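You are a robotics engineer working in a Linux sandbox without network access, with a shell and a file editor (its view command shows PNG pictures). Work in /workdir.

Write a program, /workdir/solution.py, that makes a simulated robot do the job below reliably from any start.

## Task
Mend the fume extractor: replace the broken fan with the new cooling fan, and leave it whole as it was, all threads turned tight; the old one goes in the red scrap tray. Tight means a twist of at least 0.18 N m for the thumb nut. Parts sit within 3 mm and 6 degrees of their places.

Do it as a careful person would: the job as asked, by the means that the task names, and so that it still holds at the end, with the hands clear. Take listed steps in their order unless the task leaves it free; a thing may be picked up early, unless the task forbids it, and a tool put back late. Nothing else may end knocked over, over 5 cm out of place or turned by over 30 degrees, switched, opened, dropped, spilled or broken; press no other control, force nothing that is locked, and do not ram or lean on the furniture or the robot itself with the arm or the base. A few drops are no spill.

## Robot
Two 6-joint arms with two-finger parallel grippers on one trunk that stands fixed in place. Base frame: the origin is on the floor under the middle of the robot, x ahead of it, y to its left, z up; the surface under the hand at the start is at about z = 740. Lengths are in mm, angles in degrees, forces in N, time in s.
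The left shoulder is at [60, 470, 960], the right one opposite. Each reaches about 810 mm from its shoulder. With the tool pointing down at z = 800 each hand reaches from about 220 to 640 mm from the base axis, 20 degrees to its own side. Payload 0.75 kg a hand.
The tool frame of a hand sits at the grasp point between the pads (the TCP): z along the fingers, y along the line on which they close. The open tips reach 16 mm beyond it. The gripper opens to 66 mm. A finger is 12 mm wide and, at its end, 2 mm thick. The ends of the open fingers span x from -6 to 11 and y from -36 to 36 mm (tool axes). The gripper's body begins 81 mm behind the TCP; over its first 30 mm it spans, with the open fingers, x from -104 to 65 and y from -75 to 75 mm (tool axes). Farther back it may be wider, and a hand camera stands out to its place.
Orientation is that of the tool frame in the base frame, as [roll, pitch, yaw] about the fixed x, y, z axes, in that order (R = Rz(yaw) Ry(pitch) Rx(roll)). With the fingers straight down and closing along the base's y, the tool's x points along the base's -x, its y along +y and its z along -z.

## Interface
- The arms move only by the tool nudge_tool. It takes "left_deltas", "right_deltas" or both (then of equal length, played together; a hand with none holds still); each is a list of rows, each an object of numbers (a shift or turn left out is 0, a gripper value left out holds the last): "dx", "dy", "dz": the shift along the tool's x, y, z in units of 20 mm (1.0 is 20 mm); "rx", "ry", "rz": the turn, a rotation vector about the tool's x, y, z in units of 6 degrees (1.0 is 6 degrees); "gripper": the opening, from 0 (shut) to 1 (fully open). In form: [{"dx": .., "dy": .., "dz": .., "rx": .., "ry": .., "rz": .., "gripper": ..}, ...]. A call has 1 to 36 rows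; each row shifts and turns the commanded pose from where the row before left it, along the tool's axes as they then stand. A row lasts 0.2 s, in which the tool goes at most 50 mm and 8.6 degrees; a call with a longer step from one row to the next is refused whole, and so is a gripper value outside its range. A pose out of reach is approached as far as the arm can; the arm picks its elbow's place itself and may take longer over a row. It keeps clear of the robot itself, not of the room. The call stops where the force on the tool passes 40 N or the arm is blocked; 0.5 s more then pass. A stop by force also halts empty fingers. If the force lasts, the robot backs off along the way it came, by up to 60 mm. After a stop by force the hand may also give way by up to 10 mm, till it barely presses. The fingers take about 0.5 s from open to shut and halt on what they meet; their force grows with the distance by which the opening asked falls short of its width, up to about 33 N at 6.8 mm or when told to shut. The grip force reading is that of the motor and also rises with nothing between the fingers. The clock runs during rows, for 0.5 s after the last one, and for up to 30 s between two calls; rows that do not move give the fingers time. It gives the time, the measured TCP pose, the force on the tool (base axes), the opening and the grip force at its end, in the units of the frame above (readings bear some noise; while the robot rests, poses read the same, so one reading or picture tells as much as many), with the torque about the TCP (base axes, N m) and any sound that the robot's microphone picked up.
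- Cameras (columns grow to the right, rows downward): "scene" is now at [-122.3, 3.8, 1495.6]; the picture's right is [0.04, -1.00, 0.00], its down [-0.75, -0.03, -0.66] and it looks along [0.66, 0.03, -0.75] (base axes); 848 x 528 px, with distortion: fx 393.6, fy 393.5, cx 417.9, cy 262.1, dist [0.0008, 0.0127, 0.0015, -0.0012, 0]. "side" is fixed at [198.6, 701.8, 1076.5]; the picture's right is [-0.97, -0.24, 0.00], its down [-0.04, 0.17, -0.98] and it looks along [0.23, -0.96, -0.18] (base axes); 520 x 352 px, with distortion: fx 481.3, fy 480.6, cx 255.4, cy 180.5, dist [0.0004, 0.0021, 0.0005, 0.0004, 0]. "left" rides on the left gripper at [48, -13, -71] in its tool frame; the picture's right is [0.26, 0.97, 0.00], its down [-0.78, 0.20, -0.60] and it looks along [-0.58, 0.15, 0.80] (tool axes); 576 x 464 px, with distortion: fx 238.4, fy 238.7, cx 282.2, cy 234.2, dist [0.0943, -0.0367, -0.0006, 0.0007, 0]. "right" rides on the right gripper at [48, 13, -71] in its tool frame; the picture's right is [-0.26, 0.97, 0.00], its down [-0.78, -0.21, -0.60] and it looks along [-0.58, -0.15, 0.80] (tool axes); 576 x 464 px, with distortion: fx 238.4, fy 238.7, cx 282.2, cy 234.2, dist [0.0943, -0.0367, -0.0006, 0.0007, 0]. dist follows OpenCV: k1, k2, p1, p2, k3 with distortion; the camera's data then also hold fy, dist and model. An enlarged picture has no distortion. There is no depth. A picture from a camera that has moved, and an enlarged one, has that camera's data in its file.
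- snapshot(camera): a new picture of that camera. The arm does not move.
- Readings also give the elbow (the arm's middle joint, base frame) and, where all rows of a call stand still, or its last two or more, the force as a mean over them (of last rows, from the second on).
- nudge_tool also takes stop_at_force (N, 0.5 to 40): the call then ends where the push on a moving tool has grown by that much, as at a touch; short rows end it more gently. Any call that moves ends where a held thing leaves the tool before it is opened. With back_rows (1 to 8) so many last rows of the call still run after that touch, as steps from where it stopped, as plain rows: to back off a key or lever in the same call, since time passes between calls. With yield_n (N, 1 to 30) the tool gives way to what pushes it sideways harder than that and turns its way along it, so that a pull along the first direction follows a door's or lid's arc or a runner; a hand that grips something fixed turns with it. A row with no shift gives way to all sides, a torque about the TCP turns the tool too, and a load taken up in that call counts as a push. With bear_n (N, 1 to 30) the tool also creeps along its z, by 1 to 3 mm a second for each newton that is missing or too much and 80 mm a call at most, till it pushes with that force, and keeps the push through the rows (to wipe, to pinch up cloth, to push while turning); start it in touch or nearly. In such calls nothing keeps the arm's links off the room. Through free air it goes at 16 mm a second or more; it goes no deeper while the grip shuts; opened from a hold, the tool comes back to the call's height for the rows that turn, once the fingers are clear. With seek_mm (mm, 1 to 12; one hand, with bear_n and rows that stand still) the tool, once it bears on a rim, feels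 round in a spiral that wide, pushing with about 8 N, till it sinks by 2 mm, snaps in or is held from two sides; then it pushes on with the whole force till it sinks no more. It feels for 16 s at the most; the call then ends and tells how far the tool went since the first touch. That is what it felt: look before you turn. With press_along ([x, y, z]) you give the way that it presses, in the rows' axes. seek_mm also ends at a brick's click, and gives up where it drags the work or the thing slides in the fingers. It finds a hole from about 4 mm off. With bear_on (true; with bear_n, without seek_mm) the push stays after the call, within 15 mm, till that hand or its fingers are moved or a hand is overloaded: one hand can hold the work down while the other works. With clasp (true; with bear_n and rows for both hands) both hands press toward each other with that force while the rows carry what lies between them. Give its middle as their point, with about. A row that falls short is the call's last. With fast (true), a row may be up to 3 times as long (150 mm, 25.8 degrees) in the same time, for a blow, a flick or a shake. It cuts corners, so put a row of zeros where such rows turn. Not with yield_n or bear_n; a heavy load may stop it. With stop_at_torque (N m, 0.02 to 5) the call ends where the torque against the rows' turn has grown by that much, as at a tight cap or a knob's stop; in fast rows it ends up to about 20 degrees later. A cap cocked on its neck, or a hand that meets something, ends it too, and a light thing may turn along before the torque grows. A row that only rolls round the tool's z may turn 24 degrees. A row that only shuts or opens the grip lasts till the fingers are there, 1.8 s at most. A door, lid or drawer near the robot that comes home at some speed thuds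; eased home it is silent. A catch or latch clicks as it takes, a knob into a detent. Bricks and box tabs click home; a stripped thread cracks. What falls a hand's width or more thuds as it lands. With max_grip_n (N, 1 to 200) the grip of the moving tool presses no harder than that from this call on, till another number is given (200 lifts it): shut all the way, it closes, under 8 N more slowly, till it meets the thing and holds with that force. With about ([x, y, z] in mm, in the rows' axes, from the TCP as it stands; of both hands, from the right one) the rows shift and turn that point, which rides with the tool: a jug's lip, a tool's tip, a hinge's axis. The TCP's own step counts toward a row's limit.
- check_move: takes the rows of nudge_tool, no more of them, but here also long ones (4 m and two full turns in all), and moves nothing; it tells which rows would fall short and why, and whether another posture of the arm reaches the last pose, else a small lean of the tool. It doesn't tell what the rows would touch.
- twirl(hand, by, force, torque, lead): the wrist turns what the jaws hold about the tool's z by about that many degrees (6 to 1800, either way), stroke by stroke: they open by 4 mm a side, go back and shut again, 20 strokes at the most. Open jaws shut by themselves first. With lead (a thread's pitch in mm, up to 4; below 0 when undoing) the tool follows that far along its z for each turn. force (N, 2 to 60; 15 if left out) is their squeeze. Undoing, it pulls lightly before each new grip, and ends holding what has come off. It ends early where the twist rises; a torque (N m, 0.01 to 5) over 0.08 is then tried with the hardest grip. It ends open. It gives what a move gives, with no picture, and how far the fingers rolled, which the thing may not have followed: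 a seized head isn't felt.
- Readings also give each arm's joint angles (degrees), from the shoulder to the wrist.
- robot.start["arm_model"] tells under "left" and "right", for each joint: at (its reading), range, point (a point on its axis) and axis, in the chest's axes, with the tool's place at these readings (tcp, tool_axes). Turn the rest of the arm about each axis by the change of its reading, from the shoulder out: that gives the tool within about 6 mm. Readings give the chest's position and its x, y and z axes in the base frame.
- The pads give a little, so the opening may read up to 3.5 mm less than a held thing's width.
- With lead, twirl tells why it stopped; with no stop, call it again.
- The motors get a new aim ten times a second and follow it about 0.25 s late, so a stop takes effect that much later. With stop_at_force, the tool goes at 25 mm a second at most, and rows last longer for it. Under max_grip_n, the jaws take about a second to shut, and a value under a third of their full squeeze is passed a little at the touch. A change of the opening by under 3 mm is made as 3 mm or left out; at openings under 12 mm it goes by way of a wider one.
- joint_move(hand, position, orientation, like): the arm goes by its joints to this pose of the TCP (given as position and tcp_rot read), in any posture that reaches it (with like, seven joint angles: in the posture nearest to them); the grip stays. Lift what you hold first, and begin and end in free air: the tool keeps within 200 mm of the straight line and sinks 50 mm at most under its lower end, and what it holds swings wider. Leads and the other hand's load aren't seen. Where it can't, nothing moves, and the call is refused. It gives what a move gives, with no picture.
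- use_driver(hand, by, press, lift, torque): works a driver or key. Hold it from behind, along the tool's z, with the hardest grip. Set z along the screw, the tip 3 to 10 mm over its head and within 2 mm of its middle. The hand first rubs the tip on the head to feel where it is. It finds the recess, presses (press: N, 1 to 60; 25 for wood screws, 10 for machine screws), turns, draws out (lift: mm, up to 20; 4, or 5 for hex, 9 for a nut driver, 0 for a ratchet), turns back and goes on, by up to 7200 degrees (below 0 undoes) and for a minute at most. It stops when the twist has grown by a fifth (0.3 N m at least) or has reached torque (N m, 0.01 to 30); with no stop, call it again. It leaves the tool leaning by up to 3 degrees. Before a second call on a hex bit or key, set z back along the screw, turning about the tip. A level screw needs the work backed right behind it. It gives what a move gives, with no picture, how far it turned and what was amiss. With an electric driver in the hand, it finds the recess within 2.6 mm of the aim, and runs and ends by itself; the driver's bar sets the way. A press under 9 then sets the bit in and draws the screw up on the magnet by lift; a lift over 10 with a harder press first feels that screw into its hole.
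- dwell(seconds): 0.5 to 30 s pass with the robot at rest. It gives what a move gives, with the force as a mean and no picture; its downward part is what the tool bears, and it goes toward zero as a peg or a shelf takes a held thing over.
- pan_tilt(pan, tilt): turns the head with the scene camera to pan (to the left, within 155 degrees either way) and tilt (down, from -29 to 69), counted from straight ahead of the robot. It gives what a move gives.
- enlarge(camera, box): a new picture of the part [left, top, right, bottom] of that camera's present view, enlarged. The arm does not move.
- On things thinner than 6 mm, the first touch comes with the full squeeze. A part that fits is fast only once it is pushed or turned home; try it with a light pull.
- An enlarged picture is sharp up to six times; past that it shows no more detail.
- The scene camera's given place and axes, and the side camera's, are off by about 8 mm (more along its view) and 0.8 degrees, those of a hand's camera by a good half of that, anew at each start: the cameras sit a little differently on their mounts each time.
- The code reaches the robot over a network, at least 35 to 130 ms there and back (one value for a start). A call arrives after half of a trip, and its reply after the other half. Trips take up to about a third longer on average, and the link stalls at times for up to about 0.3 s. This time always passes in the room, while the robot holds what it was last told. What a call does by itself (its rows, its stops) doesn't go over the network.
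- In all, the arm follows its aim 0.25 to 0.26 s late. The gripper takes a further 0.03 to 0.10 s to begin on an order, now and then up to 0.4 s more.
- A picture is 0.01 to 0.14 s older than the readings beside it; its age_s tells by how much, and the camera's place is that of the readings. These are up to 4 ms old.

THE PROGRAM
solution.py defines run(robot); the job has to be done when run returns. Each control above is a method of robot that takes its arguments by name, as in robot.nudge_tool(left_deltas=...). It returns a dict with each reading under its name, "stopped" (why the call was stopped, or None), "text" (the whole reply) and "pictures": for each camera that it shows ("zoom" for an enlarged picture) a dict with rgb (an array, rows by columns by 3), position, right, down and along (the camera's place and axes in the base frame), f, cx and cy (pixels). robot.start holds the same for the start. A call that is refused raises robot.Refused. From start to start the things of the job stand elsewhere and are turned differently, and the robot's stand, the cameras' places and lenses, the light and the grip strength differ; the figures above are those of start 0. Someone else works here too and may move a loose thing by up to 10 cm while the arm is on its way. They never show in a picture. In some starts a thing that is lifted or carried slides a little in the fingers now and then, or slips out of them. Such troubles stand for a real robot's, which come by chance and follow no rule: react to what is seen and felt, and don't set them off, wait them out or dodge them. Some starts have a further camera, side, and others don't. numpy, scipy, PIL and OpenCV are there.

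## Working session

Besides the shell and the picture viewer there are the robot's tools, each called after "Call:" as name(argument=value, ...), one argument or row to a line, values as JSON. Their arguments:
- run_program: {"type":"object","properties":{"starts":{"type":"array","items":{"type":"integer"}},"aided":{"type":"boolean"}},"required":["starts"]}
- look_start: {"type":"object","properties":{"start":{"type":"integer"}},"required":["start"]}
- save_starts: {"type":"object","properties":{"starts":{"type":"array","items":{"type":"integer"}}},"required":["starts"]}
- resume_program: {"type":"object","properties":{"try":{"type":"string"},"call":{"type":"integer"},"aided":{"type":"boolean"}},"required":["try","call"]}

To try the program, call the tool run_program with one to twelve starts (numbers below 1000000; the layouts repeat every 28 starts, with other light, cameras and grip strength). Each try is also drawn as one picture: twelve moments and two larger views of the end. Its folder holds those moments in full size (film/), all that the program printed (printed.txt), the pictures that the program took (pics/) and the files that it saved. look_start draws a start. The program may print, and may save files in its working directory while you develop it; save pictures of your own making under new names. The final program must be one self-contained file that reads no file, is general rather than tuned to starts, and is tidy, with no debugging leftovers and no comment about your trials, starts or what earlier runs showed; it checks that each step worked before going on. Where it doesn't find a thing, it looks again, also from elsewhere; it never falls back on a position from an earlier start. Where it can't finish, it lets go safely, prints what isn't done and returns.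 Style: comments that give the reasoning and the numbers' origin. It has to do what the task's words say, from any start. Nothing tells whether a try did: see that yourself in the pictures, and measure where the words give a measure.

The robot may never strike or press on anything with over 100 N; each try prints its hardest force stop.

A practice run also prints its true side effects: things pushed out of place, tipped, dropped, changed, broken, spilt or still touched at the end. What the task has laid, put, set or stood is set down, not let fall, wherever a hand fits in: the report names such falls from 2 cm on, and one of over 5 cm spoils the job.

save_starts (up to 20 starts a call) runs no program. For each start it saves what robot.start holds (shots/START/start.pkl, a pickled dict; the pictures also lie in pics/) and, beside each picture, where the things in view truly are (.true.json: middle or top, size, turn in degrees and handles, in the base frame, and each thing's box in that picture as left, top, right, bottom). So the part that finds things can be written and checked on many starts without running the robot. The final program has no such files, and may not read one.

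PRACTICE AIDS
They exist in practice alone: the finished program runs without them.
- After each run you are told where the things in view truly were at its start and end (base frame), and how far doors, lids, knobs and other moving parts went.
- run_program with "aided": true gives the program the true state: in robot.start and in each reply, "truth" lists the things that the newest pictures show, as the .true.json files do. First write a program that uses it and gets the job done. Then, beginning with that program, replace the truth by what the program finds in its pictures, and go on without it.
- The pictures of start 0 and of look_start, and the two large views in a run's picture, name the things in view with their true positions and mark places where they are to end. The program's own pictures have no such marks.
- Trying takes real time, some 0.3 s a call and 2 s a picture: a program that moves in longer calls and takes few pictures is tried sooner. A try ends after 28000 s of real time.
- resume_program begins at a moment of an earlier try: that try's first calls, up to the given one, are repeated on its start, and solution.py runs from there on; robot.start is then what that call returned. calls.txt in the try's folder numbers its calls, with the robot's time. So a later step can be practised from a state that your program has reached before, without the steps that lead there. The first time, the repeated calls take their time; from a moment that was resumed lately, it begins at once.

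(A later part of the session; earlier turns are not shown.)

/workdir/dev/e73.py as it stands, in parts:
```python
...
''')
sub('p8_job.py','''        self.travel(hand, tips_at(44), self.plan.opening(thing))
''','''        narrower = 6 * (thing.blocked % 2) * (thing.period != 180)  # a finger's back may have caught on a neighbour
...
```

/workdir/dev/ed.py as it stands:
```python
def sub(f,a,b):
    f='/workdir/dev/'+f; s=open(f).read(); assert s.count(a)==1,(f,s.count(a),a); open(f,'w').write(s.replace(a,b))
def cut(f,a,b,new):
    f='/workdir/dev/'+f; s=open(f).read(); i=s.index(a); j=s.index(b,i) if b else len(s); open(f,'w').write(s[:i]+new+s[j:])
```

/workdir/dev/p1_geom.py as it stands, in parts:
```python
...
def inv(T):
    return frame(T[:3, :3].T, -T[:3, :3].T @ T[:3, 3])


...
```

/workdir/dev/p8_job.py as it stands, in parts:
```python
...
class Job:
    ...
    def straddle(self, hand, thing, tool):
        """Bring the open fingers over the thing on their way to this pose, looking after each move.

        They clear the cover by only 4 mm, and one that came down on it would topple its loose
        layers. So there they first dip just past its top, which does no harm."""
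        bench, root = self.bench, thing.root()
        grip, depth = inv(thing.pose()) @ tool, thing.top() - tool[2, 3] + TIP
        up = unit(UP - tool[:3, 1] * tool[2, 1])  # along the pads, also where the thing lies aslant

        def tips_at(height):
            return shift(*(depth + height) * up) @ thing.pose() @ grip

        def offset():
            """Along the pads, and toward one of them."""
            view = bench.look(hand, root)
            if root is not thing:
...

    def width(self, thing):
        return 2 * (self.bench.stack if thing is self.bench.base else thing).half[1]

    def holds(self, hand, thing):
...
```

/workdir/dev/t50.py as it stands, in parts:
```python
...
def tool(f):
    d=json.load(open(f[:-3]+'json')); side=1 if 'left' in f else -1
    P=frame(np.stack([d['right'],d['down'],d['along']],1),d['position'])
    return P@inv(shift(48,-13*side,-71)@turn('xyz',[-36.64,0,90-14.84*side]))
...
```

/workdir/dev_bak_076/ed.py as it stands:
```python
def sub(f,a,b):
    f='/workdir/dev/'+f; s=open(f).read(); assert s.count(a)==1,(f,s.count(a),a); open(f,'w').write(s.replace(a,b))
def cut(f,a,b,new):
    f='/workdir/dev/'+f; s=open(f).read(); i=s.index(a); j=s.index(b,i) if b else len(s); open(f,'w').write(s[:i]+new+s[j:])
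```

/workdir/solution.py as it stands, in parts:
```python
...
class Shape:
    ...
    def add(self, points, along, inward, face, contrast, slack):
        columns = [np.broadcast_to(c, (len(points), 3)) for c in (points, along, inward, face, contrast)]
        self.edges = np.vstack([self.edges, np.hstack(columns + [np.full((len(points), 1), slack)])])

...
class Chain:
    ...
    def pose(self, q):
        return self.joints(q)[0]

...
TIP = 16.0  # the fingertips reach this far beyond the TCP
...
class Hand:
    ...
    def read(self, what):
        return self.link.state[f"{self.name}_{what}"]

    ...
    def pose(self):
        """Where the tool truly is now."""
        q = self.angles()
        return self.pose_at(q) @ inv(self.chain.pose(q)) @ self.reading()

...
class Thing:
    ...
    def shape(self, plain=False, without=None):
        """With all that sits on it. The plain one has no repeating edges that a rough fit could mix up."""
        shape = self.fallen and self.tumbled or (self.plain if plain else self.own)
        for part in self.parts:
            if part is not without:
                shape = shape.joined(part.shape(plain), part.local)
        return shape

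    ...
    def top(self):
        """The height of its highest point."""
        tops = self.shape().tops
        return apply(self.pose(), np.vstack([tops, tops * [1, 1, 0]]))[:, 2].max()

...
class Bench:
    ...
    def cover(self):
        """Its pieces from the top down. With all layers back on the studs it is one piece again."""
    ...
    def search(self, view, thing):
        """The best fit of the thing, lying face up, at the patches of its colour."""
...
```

View /tmp/a.png

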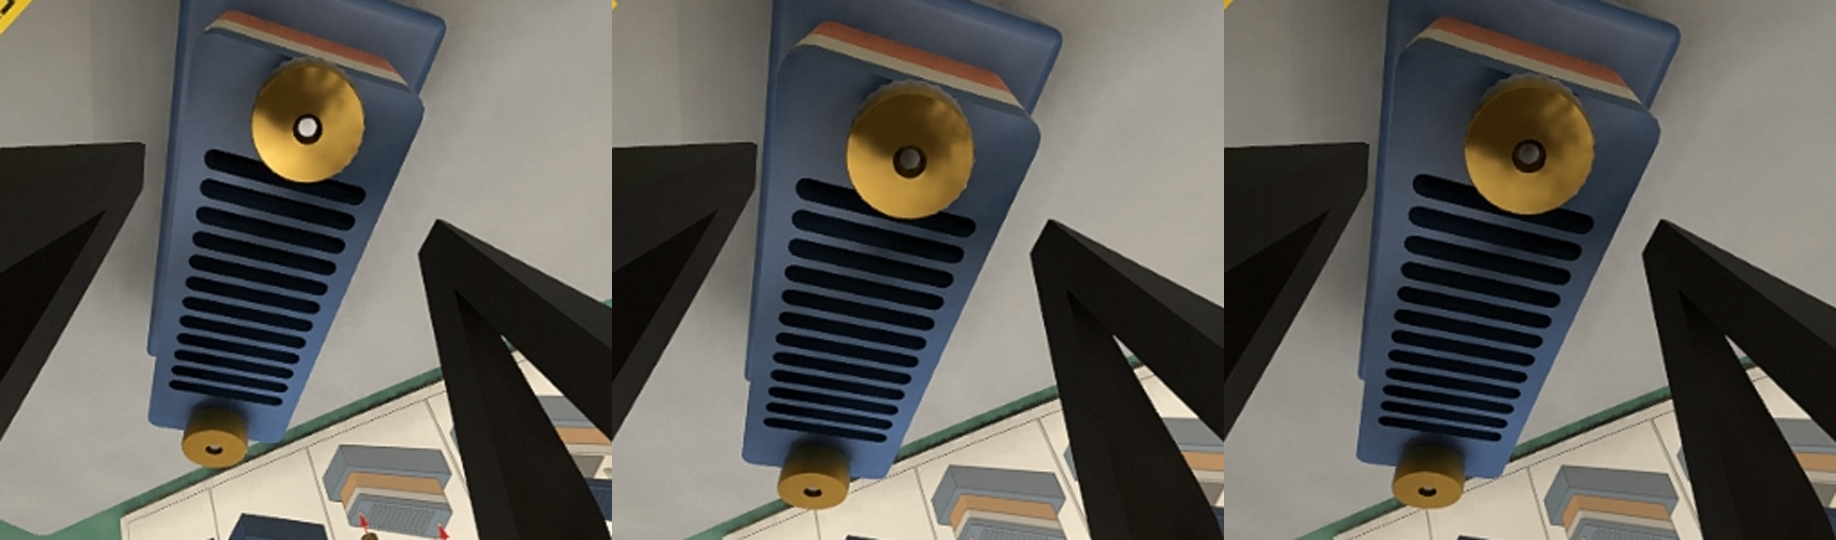

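```bash
cd /workdir/dev; cat > e74.py <<'E'
from ed import *
sub('p8_job.py','''        grip, depth = inv(thing.pose()) @ tool, thing.top() - tool[2, 3] + TIP
''','''        grip, depth = inv(thing.pose()) @ tool, self.gripped(thing).top() - tool[2, 3] + TIP
''')
sub('p8_job.py','''    def width(self, thing):
        return 2 * (self.bench.stack if thing is self.bench.base else thing).half[1]
''','''    def gripped(self, thing):
        """What is between the fingers: of the whole extractor, its cover."""
        return self.bench.stack if thing is self.bench.base else thing

    def width(self, thing):
        return 2 * self.gripped(thing).half[1]
''')
E
python3 e74.py; cat p1_geom.py | head -40; cat > final.sh <<'E'
#!/bin/bash
cd /workdir/dev; cat p[0-9]_*.py > ../solution.py; python3 -c "import ast;ast.parse(open('/workdir/solution.py').read())"; wc /workdir/solution.py
E
chmod +x final.sh; cat xu2.py
```

```text
import contextlib
import itertools

import cv2
import numpy as np
from scipy.spatial import ConvexHull
from scipy.spatial.transform import Rotation

# ----------------------------------------------------------------------------------------------
# Frames. A pose is a 4 x 4 matrix; lengths are in mm, angles in degrees unless a name says "rad".
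# ----------------------------------------------------------------------------------------------


def frame(rot=None, pos=(0, 0, 0)):
    T = np.eye(4)
    if rot is not None:
        T[:3, :3] = rot
    T[:3, 3] = pos
    return T


def shift(x=0.0, y=0.0, z=0.0):
    return frame(pos=(x, y, z))


def turn(axes, angles):
    return frame(Rotation.from_euler(axes, angles, degrees=True).as_matrix())


def upright(pos, yaw):
    return shift(*pos) @ turn("z", yaw)


def inv(T):
    return frame(T[:3, :3].T, -T[:3, :3].T @ T[:3, 3])


def apply(T, points):
    return np.asarray(points, float) @ T[:3, :3].T + T[:3, 3]

np.set_printoptions(precision=2, suppress=True, linewidth=200)
def tw(T): v=twist(T); v[3:]=np.degrees(v[3:]); return v
def dn(p,yaw): return upright(p,yaw)@DOWN
def things(r, name): return [t for t in r['truth'] if t['name'] == name and 'centre' in t]
def brief(r,*names): return [(t['name'],t['centre'],t['yaw'],t['tilt']) for t in r['truth'] if 'centre' in t and 'yaw' in t and any(n in t['name'] for n in names)]
def say(h, tag=''):
    r = h.link.state; n=h.name
    print(tag, r['time_s'], r[n+'_position'], r[n+'_tcp_rot'], 'F', r.get(n+'_mean force', r[n+'_wrist_force']), 'T', r[n+'_torque'], 'gap', r[n+'_finger_gap'], r[n+'_finger_force'], r['stopped'], [l for l in r['text'].split('\n') if not l.startswith(('left', 'right', 'chest', 'head', 'time'))])
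N=[0]
def keep(view,tag,**more):
    N[0]+=1
    pickle.dump(dict(pic=dict(rgb=view.rgb,f=view.f[0],fy=view.f[1],cx=view.c[0],cy=view.c[1],dist=view.dist,position=view.pose[:3,3],right=view.pose[:3,0],down=view.pose[:3,1],along=view.pose[:3,2]),hiders=[(s.blocks,p) for s,p in view.hiders],**more),open('%03d_%s.pkl'%(N[0],tag),'wb'))
def calib_fingers(h):
    v=h.view([150,110,430,300]); v.hiders=[]; v.pose=h.mount.copy(); S=make_fingers(h.gap())
    G,sc=slide_shape(v,S,np.eye(4),13)
    F=fit_shape([v],S,G,[5,5,5,.4,.4,.4],reaches=(4,3,2,1,.6,.5),prior=np.eye(4))
    h.mount=inv(F.pose)@h.mount; print('fingers',h.name,round(F.share,2),tw(F.pose))
def look(h,S,X,coarse=None,box=None,tag='look'):
    v=h.view(box); g=X
    if coarse is not None:
        g,sc=slide_shape(v,coarse,X,28)
        g=fit_shape([v],coarse,g,[10,10,10,6,6,6],reaches=(6,4,3,2)).pose
    F=fit_shape([v],S,g,[10,10,10,6,6,6],reaches=(3,2,1.5,.8,.6))
    if F.share>.4: h.fix(v,X,F)
    print('  look',h.name,round(F.share,2),tw(inv(X)@F.pose),'err',np.degrees(h.error[:6]),h.error[6:])
    keep(v,tag,X=X)
    return v
def truths(L,*names):
    r=L.call('snapshot',camera='scene'); print('   T',brief(r,*names))
def scene_zoom(L,p,tag,half=70,cam='scene'):
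    v=View(L.robot.start['pictures'][cam]) if 'pictures' in L.robot.start and cam in L.robot.start['pictures'] else L.picture(cam)
    c=v.project(np.array(p,float)); z=L.picture(cam,[c[0]-half,c[1]-half*.62,c[0]+half,c[1]+half*.62]); keep(z,tag); return z

CALLS=[0]
_call=Link.call
def _counted(self,name,**a):
    CALLS[0]+=1
    return _call(self,name,**a)
Link.call=_counted
HK=('aim','mount','error','doubt','fixed_at','sag','drag')
def checkpoint(tag,L,hands,W):
    L.call('dwell',seconds=0.5)
    pickle.dump(dict(calls=CALLS[0],start={k:v for k,v in W['start'].items() if k!='pictures'},hands={h.name:{k:getattr(h,k) for k in HK} for h in hands},W={k:v for k,v in W.items() if k!='start'}),open('ck_%s.pk'%tag,'wb'))
    print('CHECKPOINT',tag,CALLS[0])
def restore(robot,path):
    d=pickle.load(open('/workdir/runs/'+path,'rb')); L=Link(robot); now=L.state; L.state=d['start']
    hands=[Hand(L,n) for n in ('left','right')]; L.state=now; CALLS[0]=d['calls']
    for h in hands:
        for k,v in d['hands'][h.name].items(): setattr(h,k,v)
    d['W']['start']=d['start']
    return L,hands[0],hands[1],d['W']
def rollrows(h,deg):
    n=int(np.ceil(abs(deg)/24)); rows=[dict(rz=deg/n/6) for _ in range(n)]
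    h.aim=h.aim.copy(); h.aim[5]-=h.side*deg
    return rows
def nudge(h,rows,**o): return h.link.call('nudge_tool',**{h.name+'_deltas':rows},**o)
def bearing(h,p): return np.degrees(np.arctan2(p[1]-470*h.side,p[0]-60))
def park(h): 
    h.move(dn((330,400*h.side,1000),-20*h.side))
def hider(shape,grow=1.0):
    s=Shape(); s.blocks=[b+[0,0,0,grow] for b in shape.blocks]; return s
def both(h,S,X,part,H,box=None,tag=None):
    """fit held part and the target in one picture; returns H and the part's pose in X"""
    v=h.view(box); P=h.pose()
    Fp=fit_shape([v],part,P@H,[3,3,3,4,4,4],reaches=(2.5,1.5,.8,.5)); H=inv(P)@Fp.pose
    v.hiders.append((hider(part,2),inv(v.pose)@Fp.pose))
    F=fit_shape([v],S,X,[10,10,10,6,6,6],reaches=(4,2.5,1.5,.8,.6))
    rel=inv(F.pose)@Fp.pose
    if F.share>.4: h.fix(v,X,F)
    if tag: keep(v,tag,X=X,H=H)
    return H,rel,(round(Fp.share,2),round(F.share,2))
```

```bash
cd /workdir/dev; cat > e75.py <<'E'
from ed import *
sub('p1_geom.py','''import contextlib
import itertools
''','''"""Mend the fume extractor: replace its broken fan with the new one.

The nuts are unscrewed, the cover (shroud, filter and grille) is lifted off in one piece, the broken
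fan goes to the scrap tray, the new one onto its pegs, and cover and nuts go back on.

The arms' readings are some millimetres and degrees out, and the parts fit to about one millimetre.
So every thing has a model of its edges, which is fitted to the pictures before each touch; the same
fits correct the readings. Each step checks its result, and after trouble the robot stands back,
looks where things are now, sets right what has fallen, and does the step again.
"""
import contextlib
import itertools
''')
E
python3 e75.py; ./final.sh; cd ..; python3 - <<'E'
import ast,re,collections
src=open('solution.py').read(); t=ast.parse(src)
defs=set()
for n in ast.walk(t):
    if isinstance(n,(ast.FunctionDef,ast.ClassDef)): defs.add(n.name)
    if isinstance(n,ast.Attribute) and isinstance(n.ctx,ast.Store): defs.add(n.attr)
for n in t.body:
    if isinstance(n,ast.Assign):
        for x in ast.walk(n):
            if isinstance(x,ast.Name) and isinstance(x.ctx,ast.Store): defs.add(x.id)
uses=collections.Counter()
for n in ast.walk(t):
    if isinstance(n,ast.Name) and isinstance(n.ctx,ast.Load): uses[n.id]+=1
    if isinstance(n,ast.Attribute) and isinstance(n.ctx,ast.Load): uses[n.attr]+=1
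print('unused',[d for d in defs if not uses[d]])
for f in ast.walk(t):
    if isinstance(f,ast.FunctionDef):
        st={x.id for x in ast.walk(f) if isinstance(x,ast.Name) and isinstance(x.ctx,ast.Store)}|{a.arg for a in f.args.args}
        ld={x.id for x in ast.walk(f) if isinstance(x,ast.Name) and isinstance(x.ctx,ast.Load)}
        u=st-ld-{'_','self'}
        if u: print(f.name,u)
print([ (i+1,l.strip()[:100]) for i,l in enumerate(src.split('\n')) if re.search(r'truth|trial|\bruns?\b|open\(|pickle|debug|TODO|start \d|practice',l)])
print(max(len(l) for l in src.split('\n')))
E
```

```text
  2442  15878 126544 /workdir/solution.py
unused ['__init__', 'run']
[(2432, 'def run(robot):')]
137
```

Call:
run_program(
  starts=[400,401,402,403,404,405,406,407,408,409,410,411],
)

```text
start 400: the program ran to its end; ended at 875 s after 517 calls; force stops 0; side effects: none; picture: runs/080_start400/film.png
truly, at the start (base frame, mm): fume extractor base middle [460.0, 19.0, 797.0], turned -89.0 degrees; cooling fan middle [326.0, -62.0, 758.0], turned -162.0 degrees; fan shroud middle [459.0, 19.0, 800.0], turned -89.0 degrees; carbon filter middle [459.0, 19.0, 818.0], turned -89.0 degrees; intake grille middle [459.0, 19.0, 830.0], turned -89.0 degrees; thumb nut middle [458.0, 84.0, 842.0], turned -89.0 degrees; thumb nut middle [461.0, -46.0, 842.0], turned -89.0 degrees; red scrap tray top [455.0, -335.0, 752.0], turned -90.0 degrees; grey parts board middle [395.0, -90.0, 744.0], turned -90.0 degrees; red scrap tray middle [455.0, -335.0, 763.0], turned -90.0 degrees; fume extractor leaflet middle [663.0, -68.0, 873.0], turned -92.0 degrees; orange cloth middle [604.0, 377.0, 766.0], its own corners [[490.0, 419.0, 741.0], [630.0, 393.0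, 741.0], [746.0, 299.0, 741.0], [548.0, 418.0, 800.0]], 19% lying open
truly, at the end (base frame, mm): fume extractor base middle [460.0, 17.0, 797.0], turned -90.0 degrees; cooling fan middle [461.0, -8.0, 798.0], turned -90.0 degrees; fan shroud middle [461.0, 17.0, 800.0], turned -90.0 degrees; carbon filter middle [461.0, 17.0, 818.0], turned -90.0 degrees; intake grille middle [461.0, 17.0, 830.0], turned -90.0 degrees; thumb nut middle [460.0, 82.0, 842.0], turned 24.0 degrees; thumb nut middle [461.0, -48.0, 842.0], turned 93.0 degrees; broken fan middle [456.0, -335.0, 762.0], turned 15.0 degrees; red scrap tray top [455.0, -335.0, 752.0], turned -90.0 degrees; red scrap tray middle [455.0, -335.0, 763.0], turned -90.0 degrees; orange cloth middle [604.0, 377.0, 766.0], its own corners [[490.0, 419.0, 741.0], [630.0, 393.0, 741.0], [746.0, 299.0, 741.0], [548.0, 418.0, 800.0]], 19% lying open; grey parts board middle [395.0, -90.0, 744.0], turned -90.0 degrees
The extractor is mended and the broken fan lies in the scrap tray.

start 401: the program ran to its end; ended at 877 s after 530 calls; force stops 0; side effects: none; picture: runs/080_start401/film.png
truly, at the start (base frame, mm): fume extractor base middle [343.0, -79.0, 797.0], turned -111.0 degrees; cooling fan middle [291.0, -242.0, 758.0], turned -174.0 degrees; fan shroud middle [343.0, -79.0, 800.0], turned -111.0 degrees; carbon filter middle [343.0, -79.0, 818.0], turned -111.0 degrees; intake grille middle [343.0, -79.0, 830.0], turned -111.0 degrees; thumb nut middle [366.0, -18.0, 842.0], turned -111.0 degrees; thumb nut middle [319.0, -140.0, 842.0], turned -111.0 degrees; red scrap tray top [455.0, -285.0, 752.0], turned -90.0 degrees; grey parts board middle [395.0, -40.0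, 744.0], turned -90.0 degrees; red scrap tray middle [455.0, -285.0, 763.0], turned -90.0 degrees; fume extractor leaflet middle [665.0, -40.0, 873.0], turned -90.0 degrees
truly, at the end (base frame, mm): fume extractor base middle [349.0, -84.0, 797.0], turned -110.0 degrees; cooling fan middle [340.0, -108.0, 798.0], turned -110.0 degrees; fan shroud middle [348.0, -85.0, 800.0], turned -110.0 degrees; carbon filter middle [348.0, -85.0, 818.0], turned -110.0 degrees; intake grille middle [348.0, -85.0, 830.0], turned -110.0 degrees; thumb nut middle [371.0, -23.0, 842.0], turned -21.0 degrees; thumb nut middle [326.0, -145.0, 842.0], turned -118.0 degrees; broken fan middle [455.0, -283.0, 762.0], turned -149.0 degrees; red scrap tray top [455.0, -285.0, 752.0], turned -90.0 degrees; red scrap tray middle [455.0, -285.0, 763.0], turned -90.0 degrees; orange cloth middle [604.0, 427.0, 766.0], its own corners [[490.0, 469.0, 741.0], [630.0, 443.0, 741.0], [746.0, 349.0, 741.0], [548.0, 468.0, 800.0]], 19% lying open; grey parts board middle [395.0, -40.0, 744.0], turned -90.0 degrees
The extractor is mended and the broken fan lies in the scrap tray.

start 402: the program ran to its end; ended at 879 s after 554 calls; force stops 0; side effects: none; picture: runs/080_start402/film.png
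truly, at the start (base frame, mm): fume extractor base middle [481.0, -49.0, 797.0], turned -53.0 degrees; cooling fan middle [327.0, -224.0, 758.0], turned -72.0 degrees; fan shroud middle [481.0, -49.0, 800.0], turned -53.0 degrees; carbon filter middle [481.0, -49.0, 818.0], turned -53.0 degrees; intake grille middle [481.0, -49.0, 830.0], turned -53.0 degrees; thumb nut middle [442.0, 2.0, 842.0], turned -53.0 degrees; thumb nut middle [521.0, -101.0, 842.0], turned -53.0 degrees; red scrap tray top [328.0, -354.0, 752.0], turned -34.0 degrees; grey parts board middle [448.0, -91.0, 744.0], turned -90.0 degrees; red scrap tray middle [328.0, -354.0, 763.0], turned -34.0 degrees; fume extractor leaflet middle [715.0, -40.0, 873.0], turned -90.0 degrees
truly, at the end (base frame, mm): fume extractor base middle [473.0, -53.0, 797.0], turned -56.0 degrees; cooling fan middle [487.0, -74.0, 798.0], turned 34.0 degrees; fan shroud middle [474.0, -53.0, 800.0], turned -56.0 degrees; carbon filter middle [474.0, -52.0, 818.0], turned -56.0 degrees; intake grille middle [474.0, -52.0, 830.0], turned -56.0 degrees; thumb nut middle [437.0, 1.0, 842.0], turned -60.0 degrees; thumb nut middle [509.0, -107.0, 842.0], turned 43.0 degrees; broken fan middle [328.0, -353.0, 762.0], turned -154.0 degrees; red scrap tray top [328.0, -354.0, 752.0], turned -34.0 degrees; red scrap tray middle [328.0, -354.0, 763.0], turned -34.0 degrees; orange cloth middle [654.0, 427.0, 766.0], its own corners [[540.0, 469.0, 741.0], [680.0, 443.0, 741.0], [796.0, 349.0, 741.0], [598.0, 468.0, 800.0]], 19% lying open; grey parts board middle [448.0, -91.0, 744.0], turned -90.0 degrees
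The extractor is mended and the broken fan lies in the scrap tray.

start 403: the program ran to its end; ended at 1474 s after 909 calls; force stops 0; side effects: none; picture: runs/080_start403/film.png
truly, at the start (base frame, mm): fume extractor base middle [478.0, -74.0, 797.0], turned -121.0 degrees; cooling fan middle [335.0, 58.0, 758.0], turned -157.0 degrees; fan shroud middle [478.0, -74.0, 800.0], turned -121.0 degrees; carbon filter middle [478.0, -74.0, 818.0], turned -121.0 degrees; intake grille middle [478.0, -74.0, 830.0], turned -121.0 degrees; thumb nut middle [512.0, -18.0, 842.0], turned -121.0 degrees; thumb nut middle [444.0, -129.0, 842.0], turned -121.0 degrees; red scrap tray top [330.0, -256.0, 752.0], turned -106.0 degrees; red scrap tray middle [330.0, -256.0, 763.0], turned -106.0 degrees; grey parts board middle [427.0, -38.0, 744.0], turned -89.0 degrees
truly, at the end (base frame, mm): fume extractor base middle [476.0, -73.0, 797.0], turned -119.0 degrees; cooling fan middle [489.0, -51.0, 798.0], turned -119.0 degrees; cooling fan middle [464.0, -95.0, 798.0], turned 151.0 degrees; fan shroud middle [477.0, -72.0, 800.0], turned -119.0 degrees; carbon filter middle [476.0, -73.0, 818.0], turned -119.0 degrees; intake grille middle [476.0, -73.0, 830.0], turned -119.0 degrees; thumb nut middle [508.0, -16.0, 842.0], turned 180.0 degrees; thumb nut middle [444.0, -130.0, 842.0], turned 70.0 degrees; broken fan middle [330.0, -256.0, 762.0], turned -167.0 degrees; red scrap tray top [329.0, -259.0, 752.0], turned -108.0 degrees; red scrap tray middle [329.0, -259.0, 763.0], turned -108.0 degrees; orange cloth middle [654.0, 427.0, 766.0], its own corners [[540.0, 469.0, 741.0], [680.0, 443.0, 741.0], [796.0, 349.0, 741.0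], [598.0, 468.0, 800.0]], 19% lying open
Try 1 failed, since the right hand was stopped: stopped in row 5 (right hand): the held thing left the tool; the commanded pose is now the measured one.
The cover has slipped out of the hand.
Try 1 failed, since the right hand was stopped: stopped in row 15 (right hand): the held thing left the tool; the commanded pose is now the measured one.
The thumb nut has slipped out of the hand.
Try 2 failed, since the right hand was stopped: stopped in row 4 (right hand): the held thing left the tool; the commanded pose is now the measured one.
The thumb nut has slipped out of the hand.
The extractor is mended and the broken fan lies in the scrap tray.

start 404: the program ran to its end; ended at 860 s after 529 calls; force stops 0; side effects: none; picture: runs/080_start404/film.png
truly, at the start (base frame, mm): fume extractor base middle [451.0, 63.0, 797.0], turned -97.0 degrees; cooling fan middle [489.0, -198.0, 758.0], turned 47.0 degrees; fan shroud middle [451.0, 63.0, 800.0], turned -97.0 degrees; carbon filter middle [451.0, 63.0, 818.0], turned -97.0 degrees; intake grille middle [451.0, 63.0, 830.0], turned -97.0 degrees; thumb nut middle [459.0, 127.0, 842.0], turned -97.0 degrees; thumb nut middle [443.0, -2.0, 842.0], turned -97.0 degrees; red scrap tray top [505.0, -300.0, 752.0], turned -89.0 degrees; red scrap tray middle [505.0, -300.0, 763.0], turned -89.0 degrees; grey parts board middle [440.0, -56.0, 744.0], turned -89.0 degrees; fume extractor leaflet middle [715.0, -40.0, 873.0], turned -90.0 degrees
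truly, at the end (base frame, mm): fume extractor base middle [450.0, 61.0, 797.0], turned -98.0 degrees; cooling fan middle [446.0, 36.0, 798.0], turned 82.0 degrees; fan shroud middle [450.0, 62.0, 800.0], turned -98.0 degrees; carbon filter middle [450.0, 62.0, 818.0], turned -98.0 degrees; intake grille middle [450.0, 62.0, 830.0], turned -98.0 degrees; thumb nut middle [459.0, 126.0, 842.0], turned -84.0 degrees; thumb nut middle [441.0, -3.0, 842.0], turned 100.0 degrees; broken fan middle [506.0, -299.0, 762.0], turned -164.0 degrees; red scrap tray top [505.0, -300.0, 752.0], turned -89.0 degrees; red scrap tray middle [505.0, -300.0, 763.0], turned -89.0 degrees; orange cloth middle [654.0, 427.0, 766.0], its own corners [[540.0, 469.0, 741.0], [680.0, 443.0, 741.0], [796.0, 349.0, 741.0], [598.0, 468.0, 800.0]], 19% lying open
The extractor is mended and the broken fan lies in the scrap tray.

start 405: the program ran to its end; ended at 882 s after 522 calls; force stops 0; side effects: none; picture: runs/080_start405/film.png
truly, at the start (base frame, mm): fume extractor base middle [426.0, -14.0, 797.0], turned -82.0 degrees; cooling fan middle [458.0, -181.0, 758.0], turned 63.0 degrees; fan shroud middle [426.0, -14.0, 800.0], turned -82.0 degrees; carbon filter middle [426.0, -14.0, 818.0], turned -82.0 degrees; intake grille middle [426.0, -14.0, 830.0], turned -82.0 degrees; thumb nut middle [418.0, 51.0, 842.0], turned -82.0 degrees; thumb nut middle [435.0, -78.0, 842.0], turned -82.0 degrees; red scrap tray top [505.0, -285.0, 752.0], turned -90.0 degrees; red scrap tray middle [505.0, -285.0, 763.0], turned -90.0 degrees; grey parts board middle [445.0, -40.0, 744.0], turned -90.0 degrees
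truly, at the end (base frame, mm): fume extractor base middle [422.0, -12.0, 797.0], turned -78.0 degrees; cooling fan middle [427.0, -37.0, 798.0], turned 102.0 degrees; fan shroud middle [423.0, -11.0, 800.0], turned -78.0 degrees; carbon filter middle [423.0, -11.0, 818.0], turned -78.0 degrees; intake grille middle [423.0, -11.0, 830.0], turned -78.0 degrees; thumb nut middle [409.0, 51.0, 842.0], turned 89.0 degrees; thumb nut middle [435.0, -76.0, 842.0], turned 24.0 degrees; broken fan middle [505.0, -289.0, 762.0], turned -150.0 degrees; red scrap tray top [505.0, -284.0, 752.0], turned -90.0 degrees; red scrap tray middle [505.0, -284.0, 763.0], turned -90.0 degrees; orange cloth middle [654.0, 427.0, 766.0], its own corners [[540.0, 469.0, 741.0], [680.0, 443.0, 741.0], [796.0, 349.0, 741.0], [598.0, 468.0, 800.0]], 19% lying open
The extractor is mended and the broken fan lies in the scrap tray.

start 406: the program ran to its end; ended at 948 s after 571 calls; force stops 0; side effects: none; picture: runs/080_start406/film.png
truly, at the start (base frame, mm): fume extractor base middle [481.0, 97.0, 797.0], turned 5.0 degrees; cooling fan middle [524.0, -121.0, 756.0], turned 145.0 degrees; fan shroud middle [481.0, 97.0, 800.0], turned 5.0 degrees; carbon filter middle [481.0, 97.0, 818.0], turned 5.0 degrees; intake grille middle [481.0, 97.0, 830.0], turned 5.0 degrees; thumb nut middle [416.0, 91.0, 842.0], turned 5.0 degrees; thumb nut middle [546.0, 102.0, 842.0], turned 5.0 degrees; red scrap tray top [673.0, -178.0, 752.0], turned 165.0 degrees; grey parts board middle [555.0, 74.0, 744.0], turned -45.0 degrees; red scrap tray middle [673.0, -178.0, 763.0], turned 165.0 degrees
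truly, at the end (base frame, mm): fume extractor base middle [483.0, 99.0, 797.0], turned 7.0 degrees; cooling fan middle [508.0, 101.0, 798.0], turned 97.0 degrees; fan shroud middle [483.0, 98.0, 800.0], turned 7.0 degrees; carbon filter middle [484.0, 98.0, 818.0], turned 7.0 degrees; intake grille middle [484.0, 98.0, 830.0], turned 7.0 degrees; thumb nut middle [418.0, 91.0, 842.0], turned 120.0 degrees; thumb nut middle [547.0, 106.0, 842.0], turned 166.0 degrees; broken fan middle [673.0, -177.0, 762.0], turned -135.0 degrees; red scrap tray top [671.0, -177.0, 752.0], turned 165.0 degrees; orange cloth middle [373.0, 552.0, 766.0], its own corners [[263.0, 501.0, 741.0], [380.0, 582.0, 741.0], [528.0, 597.0, 741.0], [304.0, 541.0, 800.0]], 19% lying open
The extractor is mended and the broken fan lies in the scrap tray.

start 407: the program ran to its end; ended at 869 s after 550 calls; force stops 0; side effects: none; picture: runs/080_start407/film.png
truly, at the start (base frame, mm): fume extractor base middle [414.0, 89.0, 797.0], turned -134.0 degrees; cooling fan middle [293.0, -117.0, 758.0], turned 36.0 degrees; fan shroud middle [414.0, 89.0, 800.0], turned -134.0 degrees; carbon filter middle [414.0, 89.0, 818.0], turned -134.0 degrees; intake grille middle [414.0, 89.0, 830.0], turned -134.0 degrees; thumb nut middle [460.0, 136.0, 842.0], turned -134.0 degrees; thumb nut middle [369.0, 43.0, 842.0], turned -134.0 degrees; red scrap tray top [505.0, -285.0, 752.0], turned -90.0 degrees; grey parts board middle [445.0, -40.0, 744.0], turned -90.0 degrees; red scrap tray middle [505.0, -285.0, 763.0], turned -90.0 degrees
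truly, at the end (base frame, mm): fume extractor base middle [414.0, 92.0, 797.0], turned -133.0 degrees; cooling fan middle [397.0, 73.0, 798.0], turned -43.0 degrees; fan shroud middle [414.0, 91.0, 800.0], turned -134.0 degrees; carbon filter middle [415.0, 91.0, 818.0], turned -134.0 degrees; intake grille middle [415.0, 91.0, 830.0], turned -134.0 degrees; thumb nut middle [459.0, 139.0, 842.0], turned 84.0 degrees; thumb nut middle [370.0, 44.0, 842.0], turned -59.0 degrees; broken fan middle [507.0, -288.0, 762.0], turned -150.0 degrees; red scrap tray top [505.0, -285.0, 752.0], turned -90.0 degrees; red scrap tray middle [505.0, -285.0, 763.0], turned -90.0 degrees; orange cloth middle [654.0, 427.0, 766.0], its own corners [[540.0, 469.0, 741.0], [680.0, 443.0, 741.0], [796.0, 349.0, 741.0], [598.0, 468.0, 800.0]], 19% lying open
Try 1 failed, since the thumb nut is not where it was.
The extractor is mended and the broken fan lies in the scrap tray.

start 408: the program ran to its end; ended at 902 s after 556 calls; force stops 0; side effects: none; picture: runs/080_start408/film.png
truly, at the start (base frame, mm): fume extractor base middle [480.0, -95.0, 797.0], turned -67.0 degrees; cooling fan middle [343.0, -135.0, 758.0], turned 0.0 degrees; fan shroud middle [480.0, -95.0, 800.0], turned -67.0 degrees; carbon filter middle [480.0, -95.0, 818.0], turned -67.0 degrees; intake grille middle [480.0, -95.0, 830.0], turned -67.0 degrees; thumb nut middle [455.0, -35.0, 842.0], turned -67.0 degrees; thumb nut middle [505.0, -155.0, 842.0], turned -67.0 degrees; red scrap tray top [409.0, -283.0, 752.0], turned 139.0 degrees; red scrap tray middle [409.0, -283.0, 763.0], turned 139.0 degrees; grey parts board middle [490.0, -48.0, 744.0], turned -89.0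 degrees; fume extractor leaflet middle [765.0, -40.0, 873.0], turned -90.0 degrees
truly, at the end (base frame, mm): fume extractor base middle [481.0, -95.0, 797.0], turned -67.0 degrees; cooling fan middle [491.0, -118.0, 798.0], turned -67.0 degrees; fan shroud middle [481.0, -95.0, 800.0], turned -67.0 degrees; carbon filter middle [481.0, -95.0, 818.0], turned -67.0 degrees; intake grille middle [481.0, -95.0, 830.0], turned -67.0 degrees; thumb nut middle [456.0, -35.0, 842.0], turned -30.0 degrees; thumb nut middle [507.0, -155.0, 842.0], turned 58.0 degrees; broken fan middle [407.0, -284.0, 762.0], turned -146.0 degrees; red scrap tray top [409.0, -282.0, 752.0], turned 139.0 degrees; red scrap tray middle [409.0, -282.0, 763.0], turned 139.0 degrees; orange cloth middle [704.0, 427.0, 766.0], its own corners [[590.0, 469.0, 741.0], [730.0, 443.0, 741.0], [846.0, 349.0, 741.0], [648.0, 468.0, 800.0]], 19% lying open
Try 1 failed, since the fingers did not get down beside the cover.
Try 1 failed, since the thumb nut is not where it was.
The extractor is mended and the broken fan lies in the scrap tray.

start 409: the program ran to its end; ended at 906 s after 537 calls; force stops 0; side effects: none; picture: runs/080_start409/film.png
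truly, at the start (base frame, mm): fume extractor base middle [410.0, -45.0, 797.0], turned -37.0 degrees; cooling fan middle [309.0, -208.0, 758.0], turned 50.0 degrees; fan shroud middle [410.0, -45.0, 800.0], turned -37.0 degrees; carbon filter middle [410.0, -45.0, 818.0], turned -37.0 degrees; intake grille middle [410.0, -45.0, 830.0], turned -37.0 degrees; thumb nut middle [359.0, -6.0, 842.0], turned -37.0 degrees; thumb nut middle [462.0, -85.0, 842.0], turned -37.0 degrees; red scrap tray top [460.0, -342.0, 752.0], turned -90.0 degrees; red scrap tray middle [460.0, -342.0, 763.0], turned -90.0 degrees; grey parts board middle [399.0, -98.0, 744.0], turned -90.0 degrees; fume extractor leaflet middle [664.0, -76.0, 873.0], turned -90.0 degrees
truly, at the end (base frame, mm): fume extractor base middle [417.0, -50.0, 797.0], turned -38.0 degrees; cooling fan middle [437.0, -66.0, 798.0], turned 142.0 degrees; fan shroud middle [417.0, -49.0, 800.0], turned -38.0 degrees; carbon filter middle [417.0, -50.0, 818.0], turned -38.0 degrees; intake grille middle [417.0, -50.0, 830.0], turned -38.0 degrees; thumb nut middle [366.0, -10.0, 842.0], turned -30.0 degrees; thumb nut middle [468.0, -90.0, 842.0], turned 91.0 degrees; broken fan middle [461.0, -341.0, 762.0], turned -165.0 degrees; red scrap tray top [461.0, -342.0, 752.0], turned -90.0 degrees; red scrap tray middle [461.0, -342.0, 763.0], turned -90.0 degrees; orange cloth middle [604.0, 427.0, 766.0], its own corners [[490.0, 469.0, 741.0], [630.0, 443.0, 741.0], [746.0, 349.0, 741.0], [548.0, 468.0, 800.0]], 19% lying open; grey parts board middle [399.0, -98.0, 744.0], turned -90.0 degrees
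Looking from elsewhere, since the left hand's camera does not show its fingers well.
The extractor is mended and the broken fan lies in the scrap tray.

start 410: the program ran to its end; ended at 974 s after 599 calls; force stops 0; side effects: none; picture: runs/080_start410/film.png
truly, at the start (base frame, mm): fume extractor base middle [471.0, -80.0, 797.0], turned -107.0 degrees; cooling fan middle [336.0, -162.0, 758.0], turned -168.0 degrees; fan shroud middle [471.0, -80.0, 800.0], turned -107.0 degrees; carbon filter middle [471.0, -80.0, 818.0], turned -107.0 degrees; intake grille middle [471.0, -80.0, 830.0], turned -107.0 degrees; thumb nut middle [490.0, -18.0, 842.0], turned -107.0 degrees; thumb nut middle [451.0, -142.0, 842.0], turned -107.0 degrees; red scrap tray top [455.0, -324.0, 752.0], turned 113.0 degrees; grey parts board middle [438.0, -118.0, 744.0], turned -89.0 degrees; red scrap tray middle [455.0, -324.0, 763.0], turned 113.0 degrees; fume extractor leaflet middle [711.0, -95.0, 873.0], turned -89.0 degrees
truly, at the end (base frame, mm): fume extractor base middle [470.0, -81.0, 797.0], turned -106.0 degrees; cooling fan middle [463.0, -106.0, 798.0], turned -107.0 degrees; fan shroud middle [470.0, -81.0, 800.0], turned -106.0 degrees; carbon filter middle [470.0, -82.0, 818.0], turned -106.0 degrees; intake grille middle [471.0, -82.0, 830.0], turned -106.0 degrees; thumb nut middle [489.0, -19.0, 842.0], turned -175.0 degrees; thumb nut middle [452.0, -144.0, 842.0], turned 6.0 degrees; broken fan middle [457.0, -325.0, 762.0], turned -157.0 degrees; red scrap tray top [455.0, -324.0, 752.0], turned 113.0 degrees; red scrap tray middle [455.0, -324.0, 763.0], turned 113.0 degrees; grey parts board middle [438.0,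 -118.0, 744.0], turned -89.0 degrees; orange cloth middle [654.0, 377.0, 766.0], its own corners [[540.0, 419.0, 741.0], [680.0, 393.0, 741.0], [796.0, 299.0, 741.0], [598.0, 418.0, 800.0]], 19% lying open
Try 1 failed, since the new fan is not where it was.
Try 1 failed, since the left hand was stopped: stopped in row 6 (left hand): the held thing left the tool; the commanded pose is now the measured one.
The thumb nut has slipped out of the hand.
The extractor is mended and the broken fan lies in the scrap tray.

start 411: the program ran to its end; ended at 865 s after 526 calls; force stops 0; side effects: none; picture: runs/080_start411/film.png
truly, at the start (base frame, mm): fume extractor base middle [408.0, -42.0, 797.0], turned -111.0 degrees; cooling fan middle [309.0, -230.0, 758.0], turned 122.0 degrees; fan shroud middle [408.0, -42.0, 800.0], turned -111.0 degrees; carbon filter middle [408.0, -42.0, 818.0], turned -111.0 degrees; intake grille middle [408.0, -42.0, 830.0], turned -111.0 degrees; thumb nut middle [432.0, 19.0, 842.0], turned -111.0 degrees; thumb nut middle [385.0, -102.0, 842.0], turned -111.0 degrees; red scrap tray top [346.0, -364.0, 752.0], turned 169.0 degrees; grey parts board middle [380.0, -88.0, 744.0], turned -89.0 degrees; red scrap tray middle [346.0, -364.0, 763.0], turned 169.0 degrees; fume extractor leaflet middle [651.0, -62.0, 873.0], turned -90.0 degrees
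truly, at the end (base frame, mm): fume extractor base middle [409.0, -43.0, 797.0], turned -111.0 degrees; cooling fan middle [400.0, -66.0, 798.0], turned 159.0 degrees; fan shroud middle [410.0, -44.0, 800.0], turned -111.0 degrees; carbon filter middle [409.0, -43.0, 818.0], turned -111.0 degrees; intake grille middle [409.0, -43.0, 830.0], turned -111.0 degrees; thumb nut middle [433.0, 18.0, 842.0], turned 20.0 degrees; thumb nut middle [386.0, -104.0, 842.0], turned -26.0 degrees; broken fan middle [346.0, -363.0, 762.0], turned -160.0 degrees; red scrap tray top [346.0, -364.0, 752.0], turned 169.0 degrees; red scrap tray middle [346.0, -364.0, 763.0], turned 169.0 degrees; orange cloth middle [604.0, 377.0, 766.0], its own corners [[490.0, 419.0, 741.0], [630.0, 393.0, 741.0], [746.0, 299.0, 741.0], [548.0, 418.0, 800.0]], 19% lying open; grey parts board middle [379.0, -88.0, 744.0], turned -89.0 degrees
Looking from elsewhere, since the extractor is not where it was.
The extractor is mended and the broken fan lies in the scrap tray.
```

View /workdir/runs/080_start403/film.png

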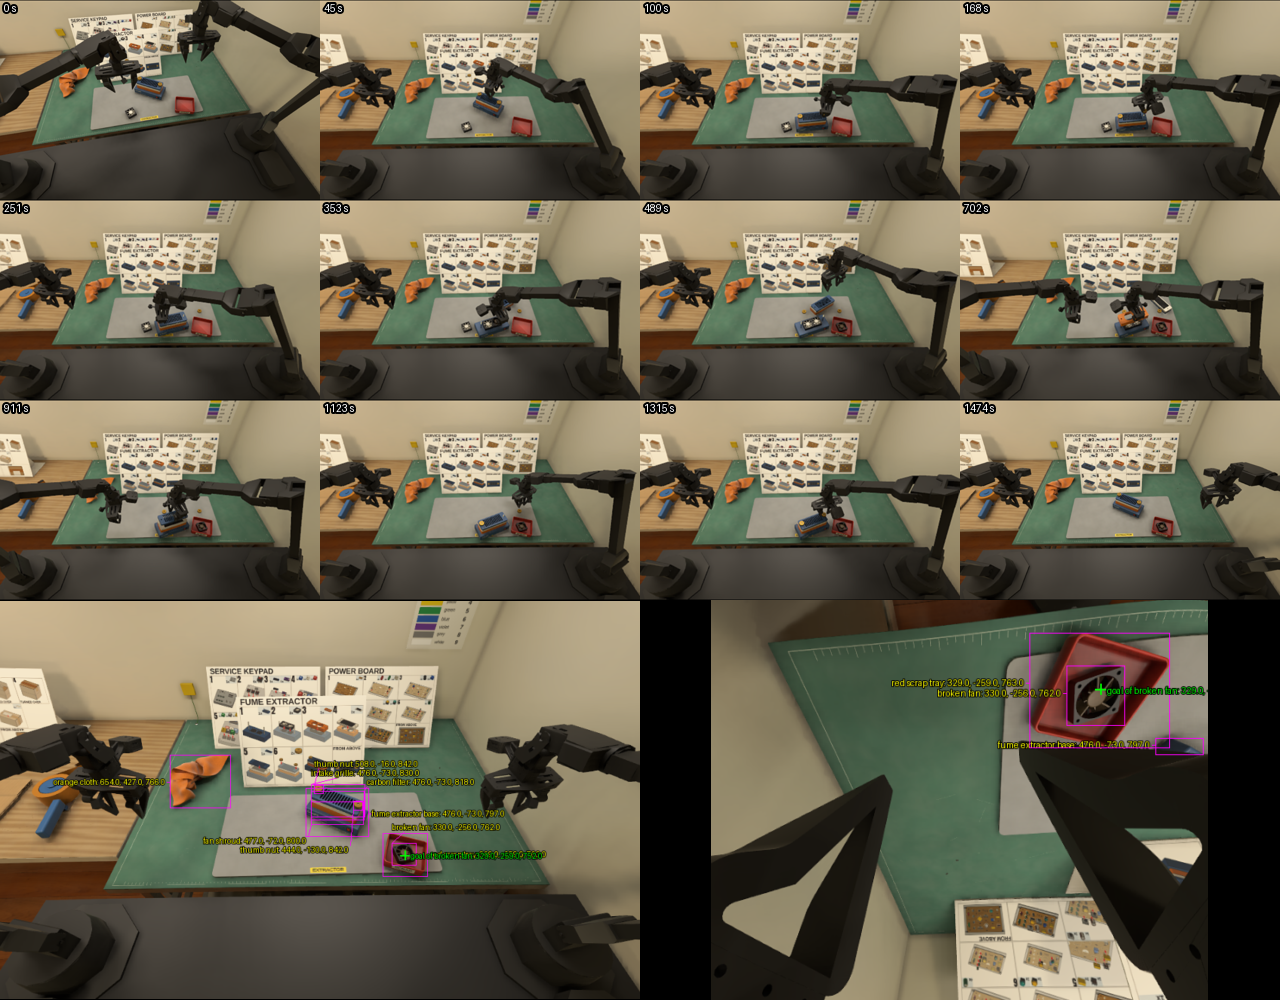

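```bash
cd /workdir; cp solution.py fallback_080.py; cp -r dev dev_bak_080; python3 - <<'E'
import cv2,numpy as np,glob
rows=[]
for s in range(400,412):
    fs=sorted(glob.glob(f'runs/080_start{s}/pics/*zoom.png'),key=lambda f:int(f.split('/')[-1].split('_')[0]))
    a=[cv2.imread(f) for f in (fs[-1],fs[-4])]
    a=[cv2.resize(x,(300,int(300*x.shape[0]/x.shape[1])),interpolation=cv2.INTER_AREA) for x in a]
    a=[cv2.copyMakeBorder(x[:260],0,260-min(260,x.shape[0]),0,0,cv2.BORDER_CONSTANT) for x in a]
    im=np.hstack(a); cv2.putText(im,str(s),(5,20),0,.7,(0,255,255),2); rows.append(im)
cv2.imwrite('/tmp/a.png',np.vstack([np.hstack(rows[k:k+3]) for k in range(0,12,3)]))
E
```

```text
(no output)
```

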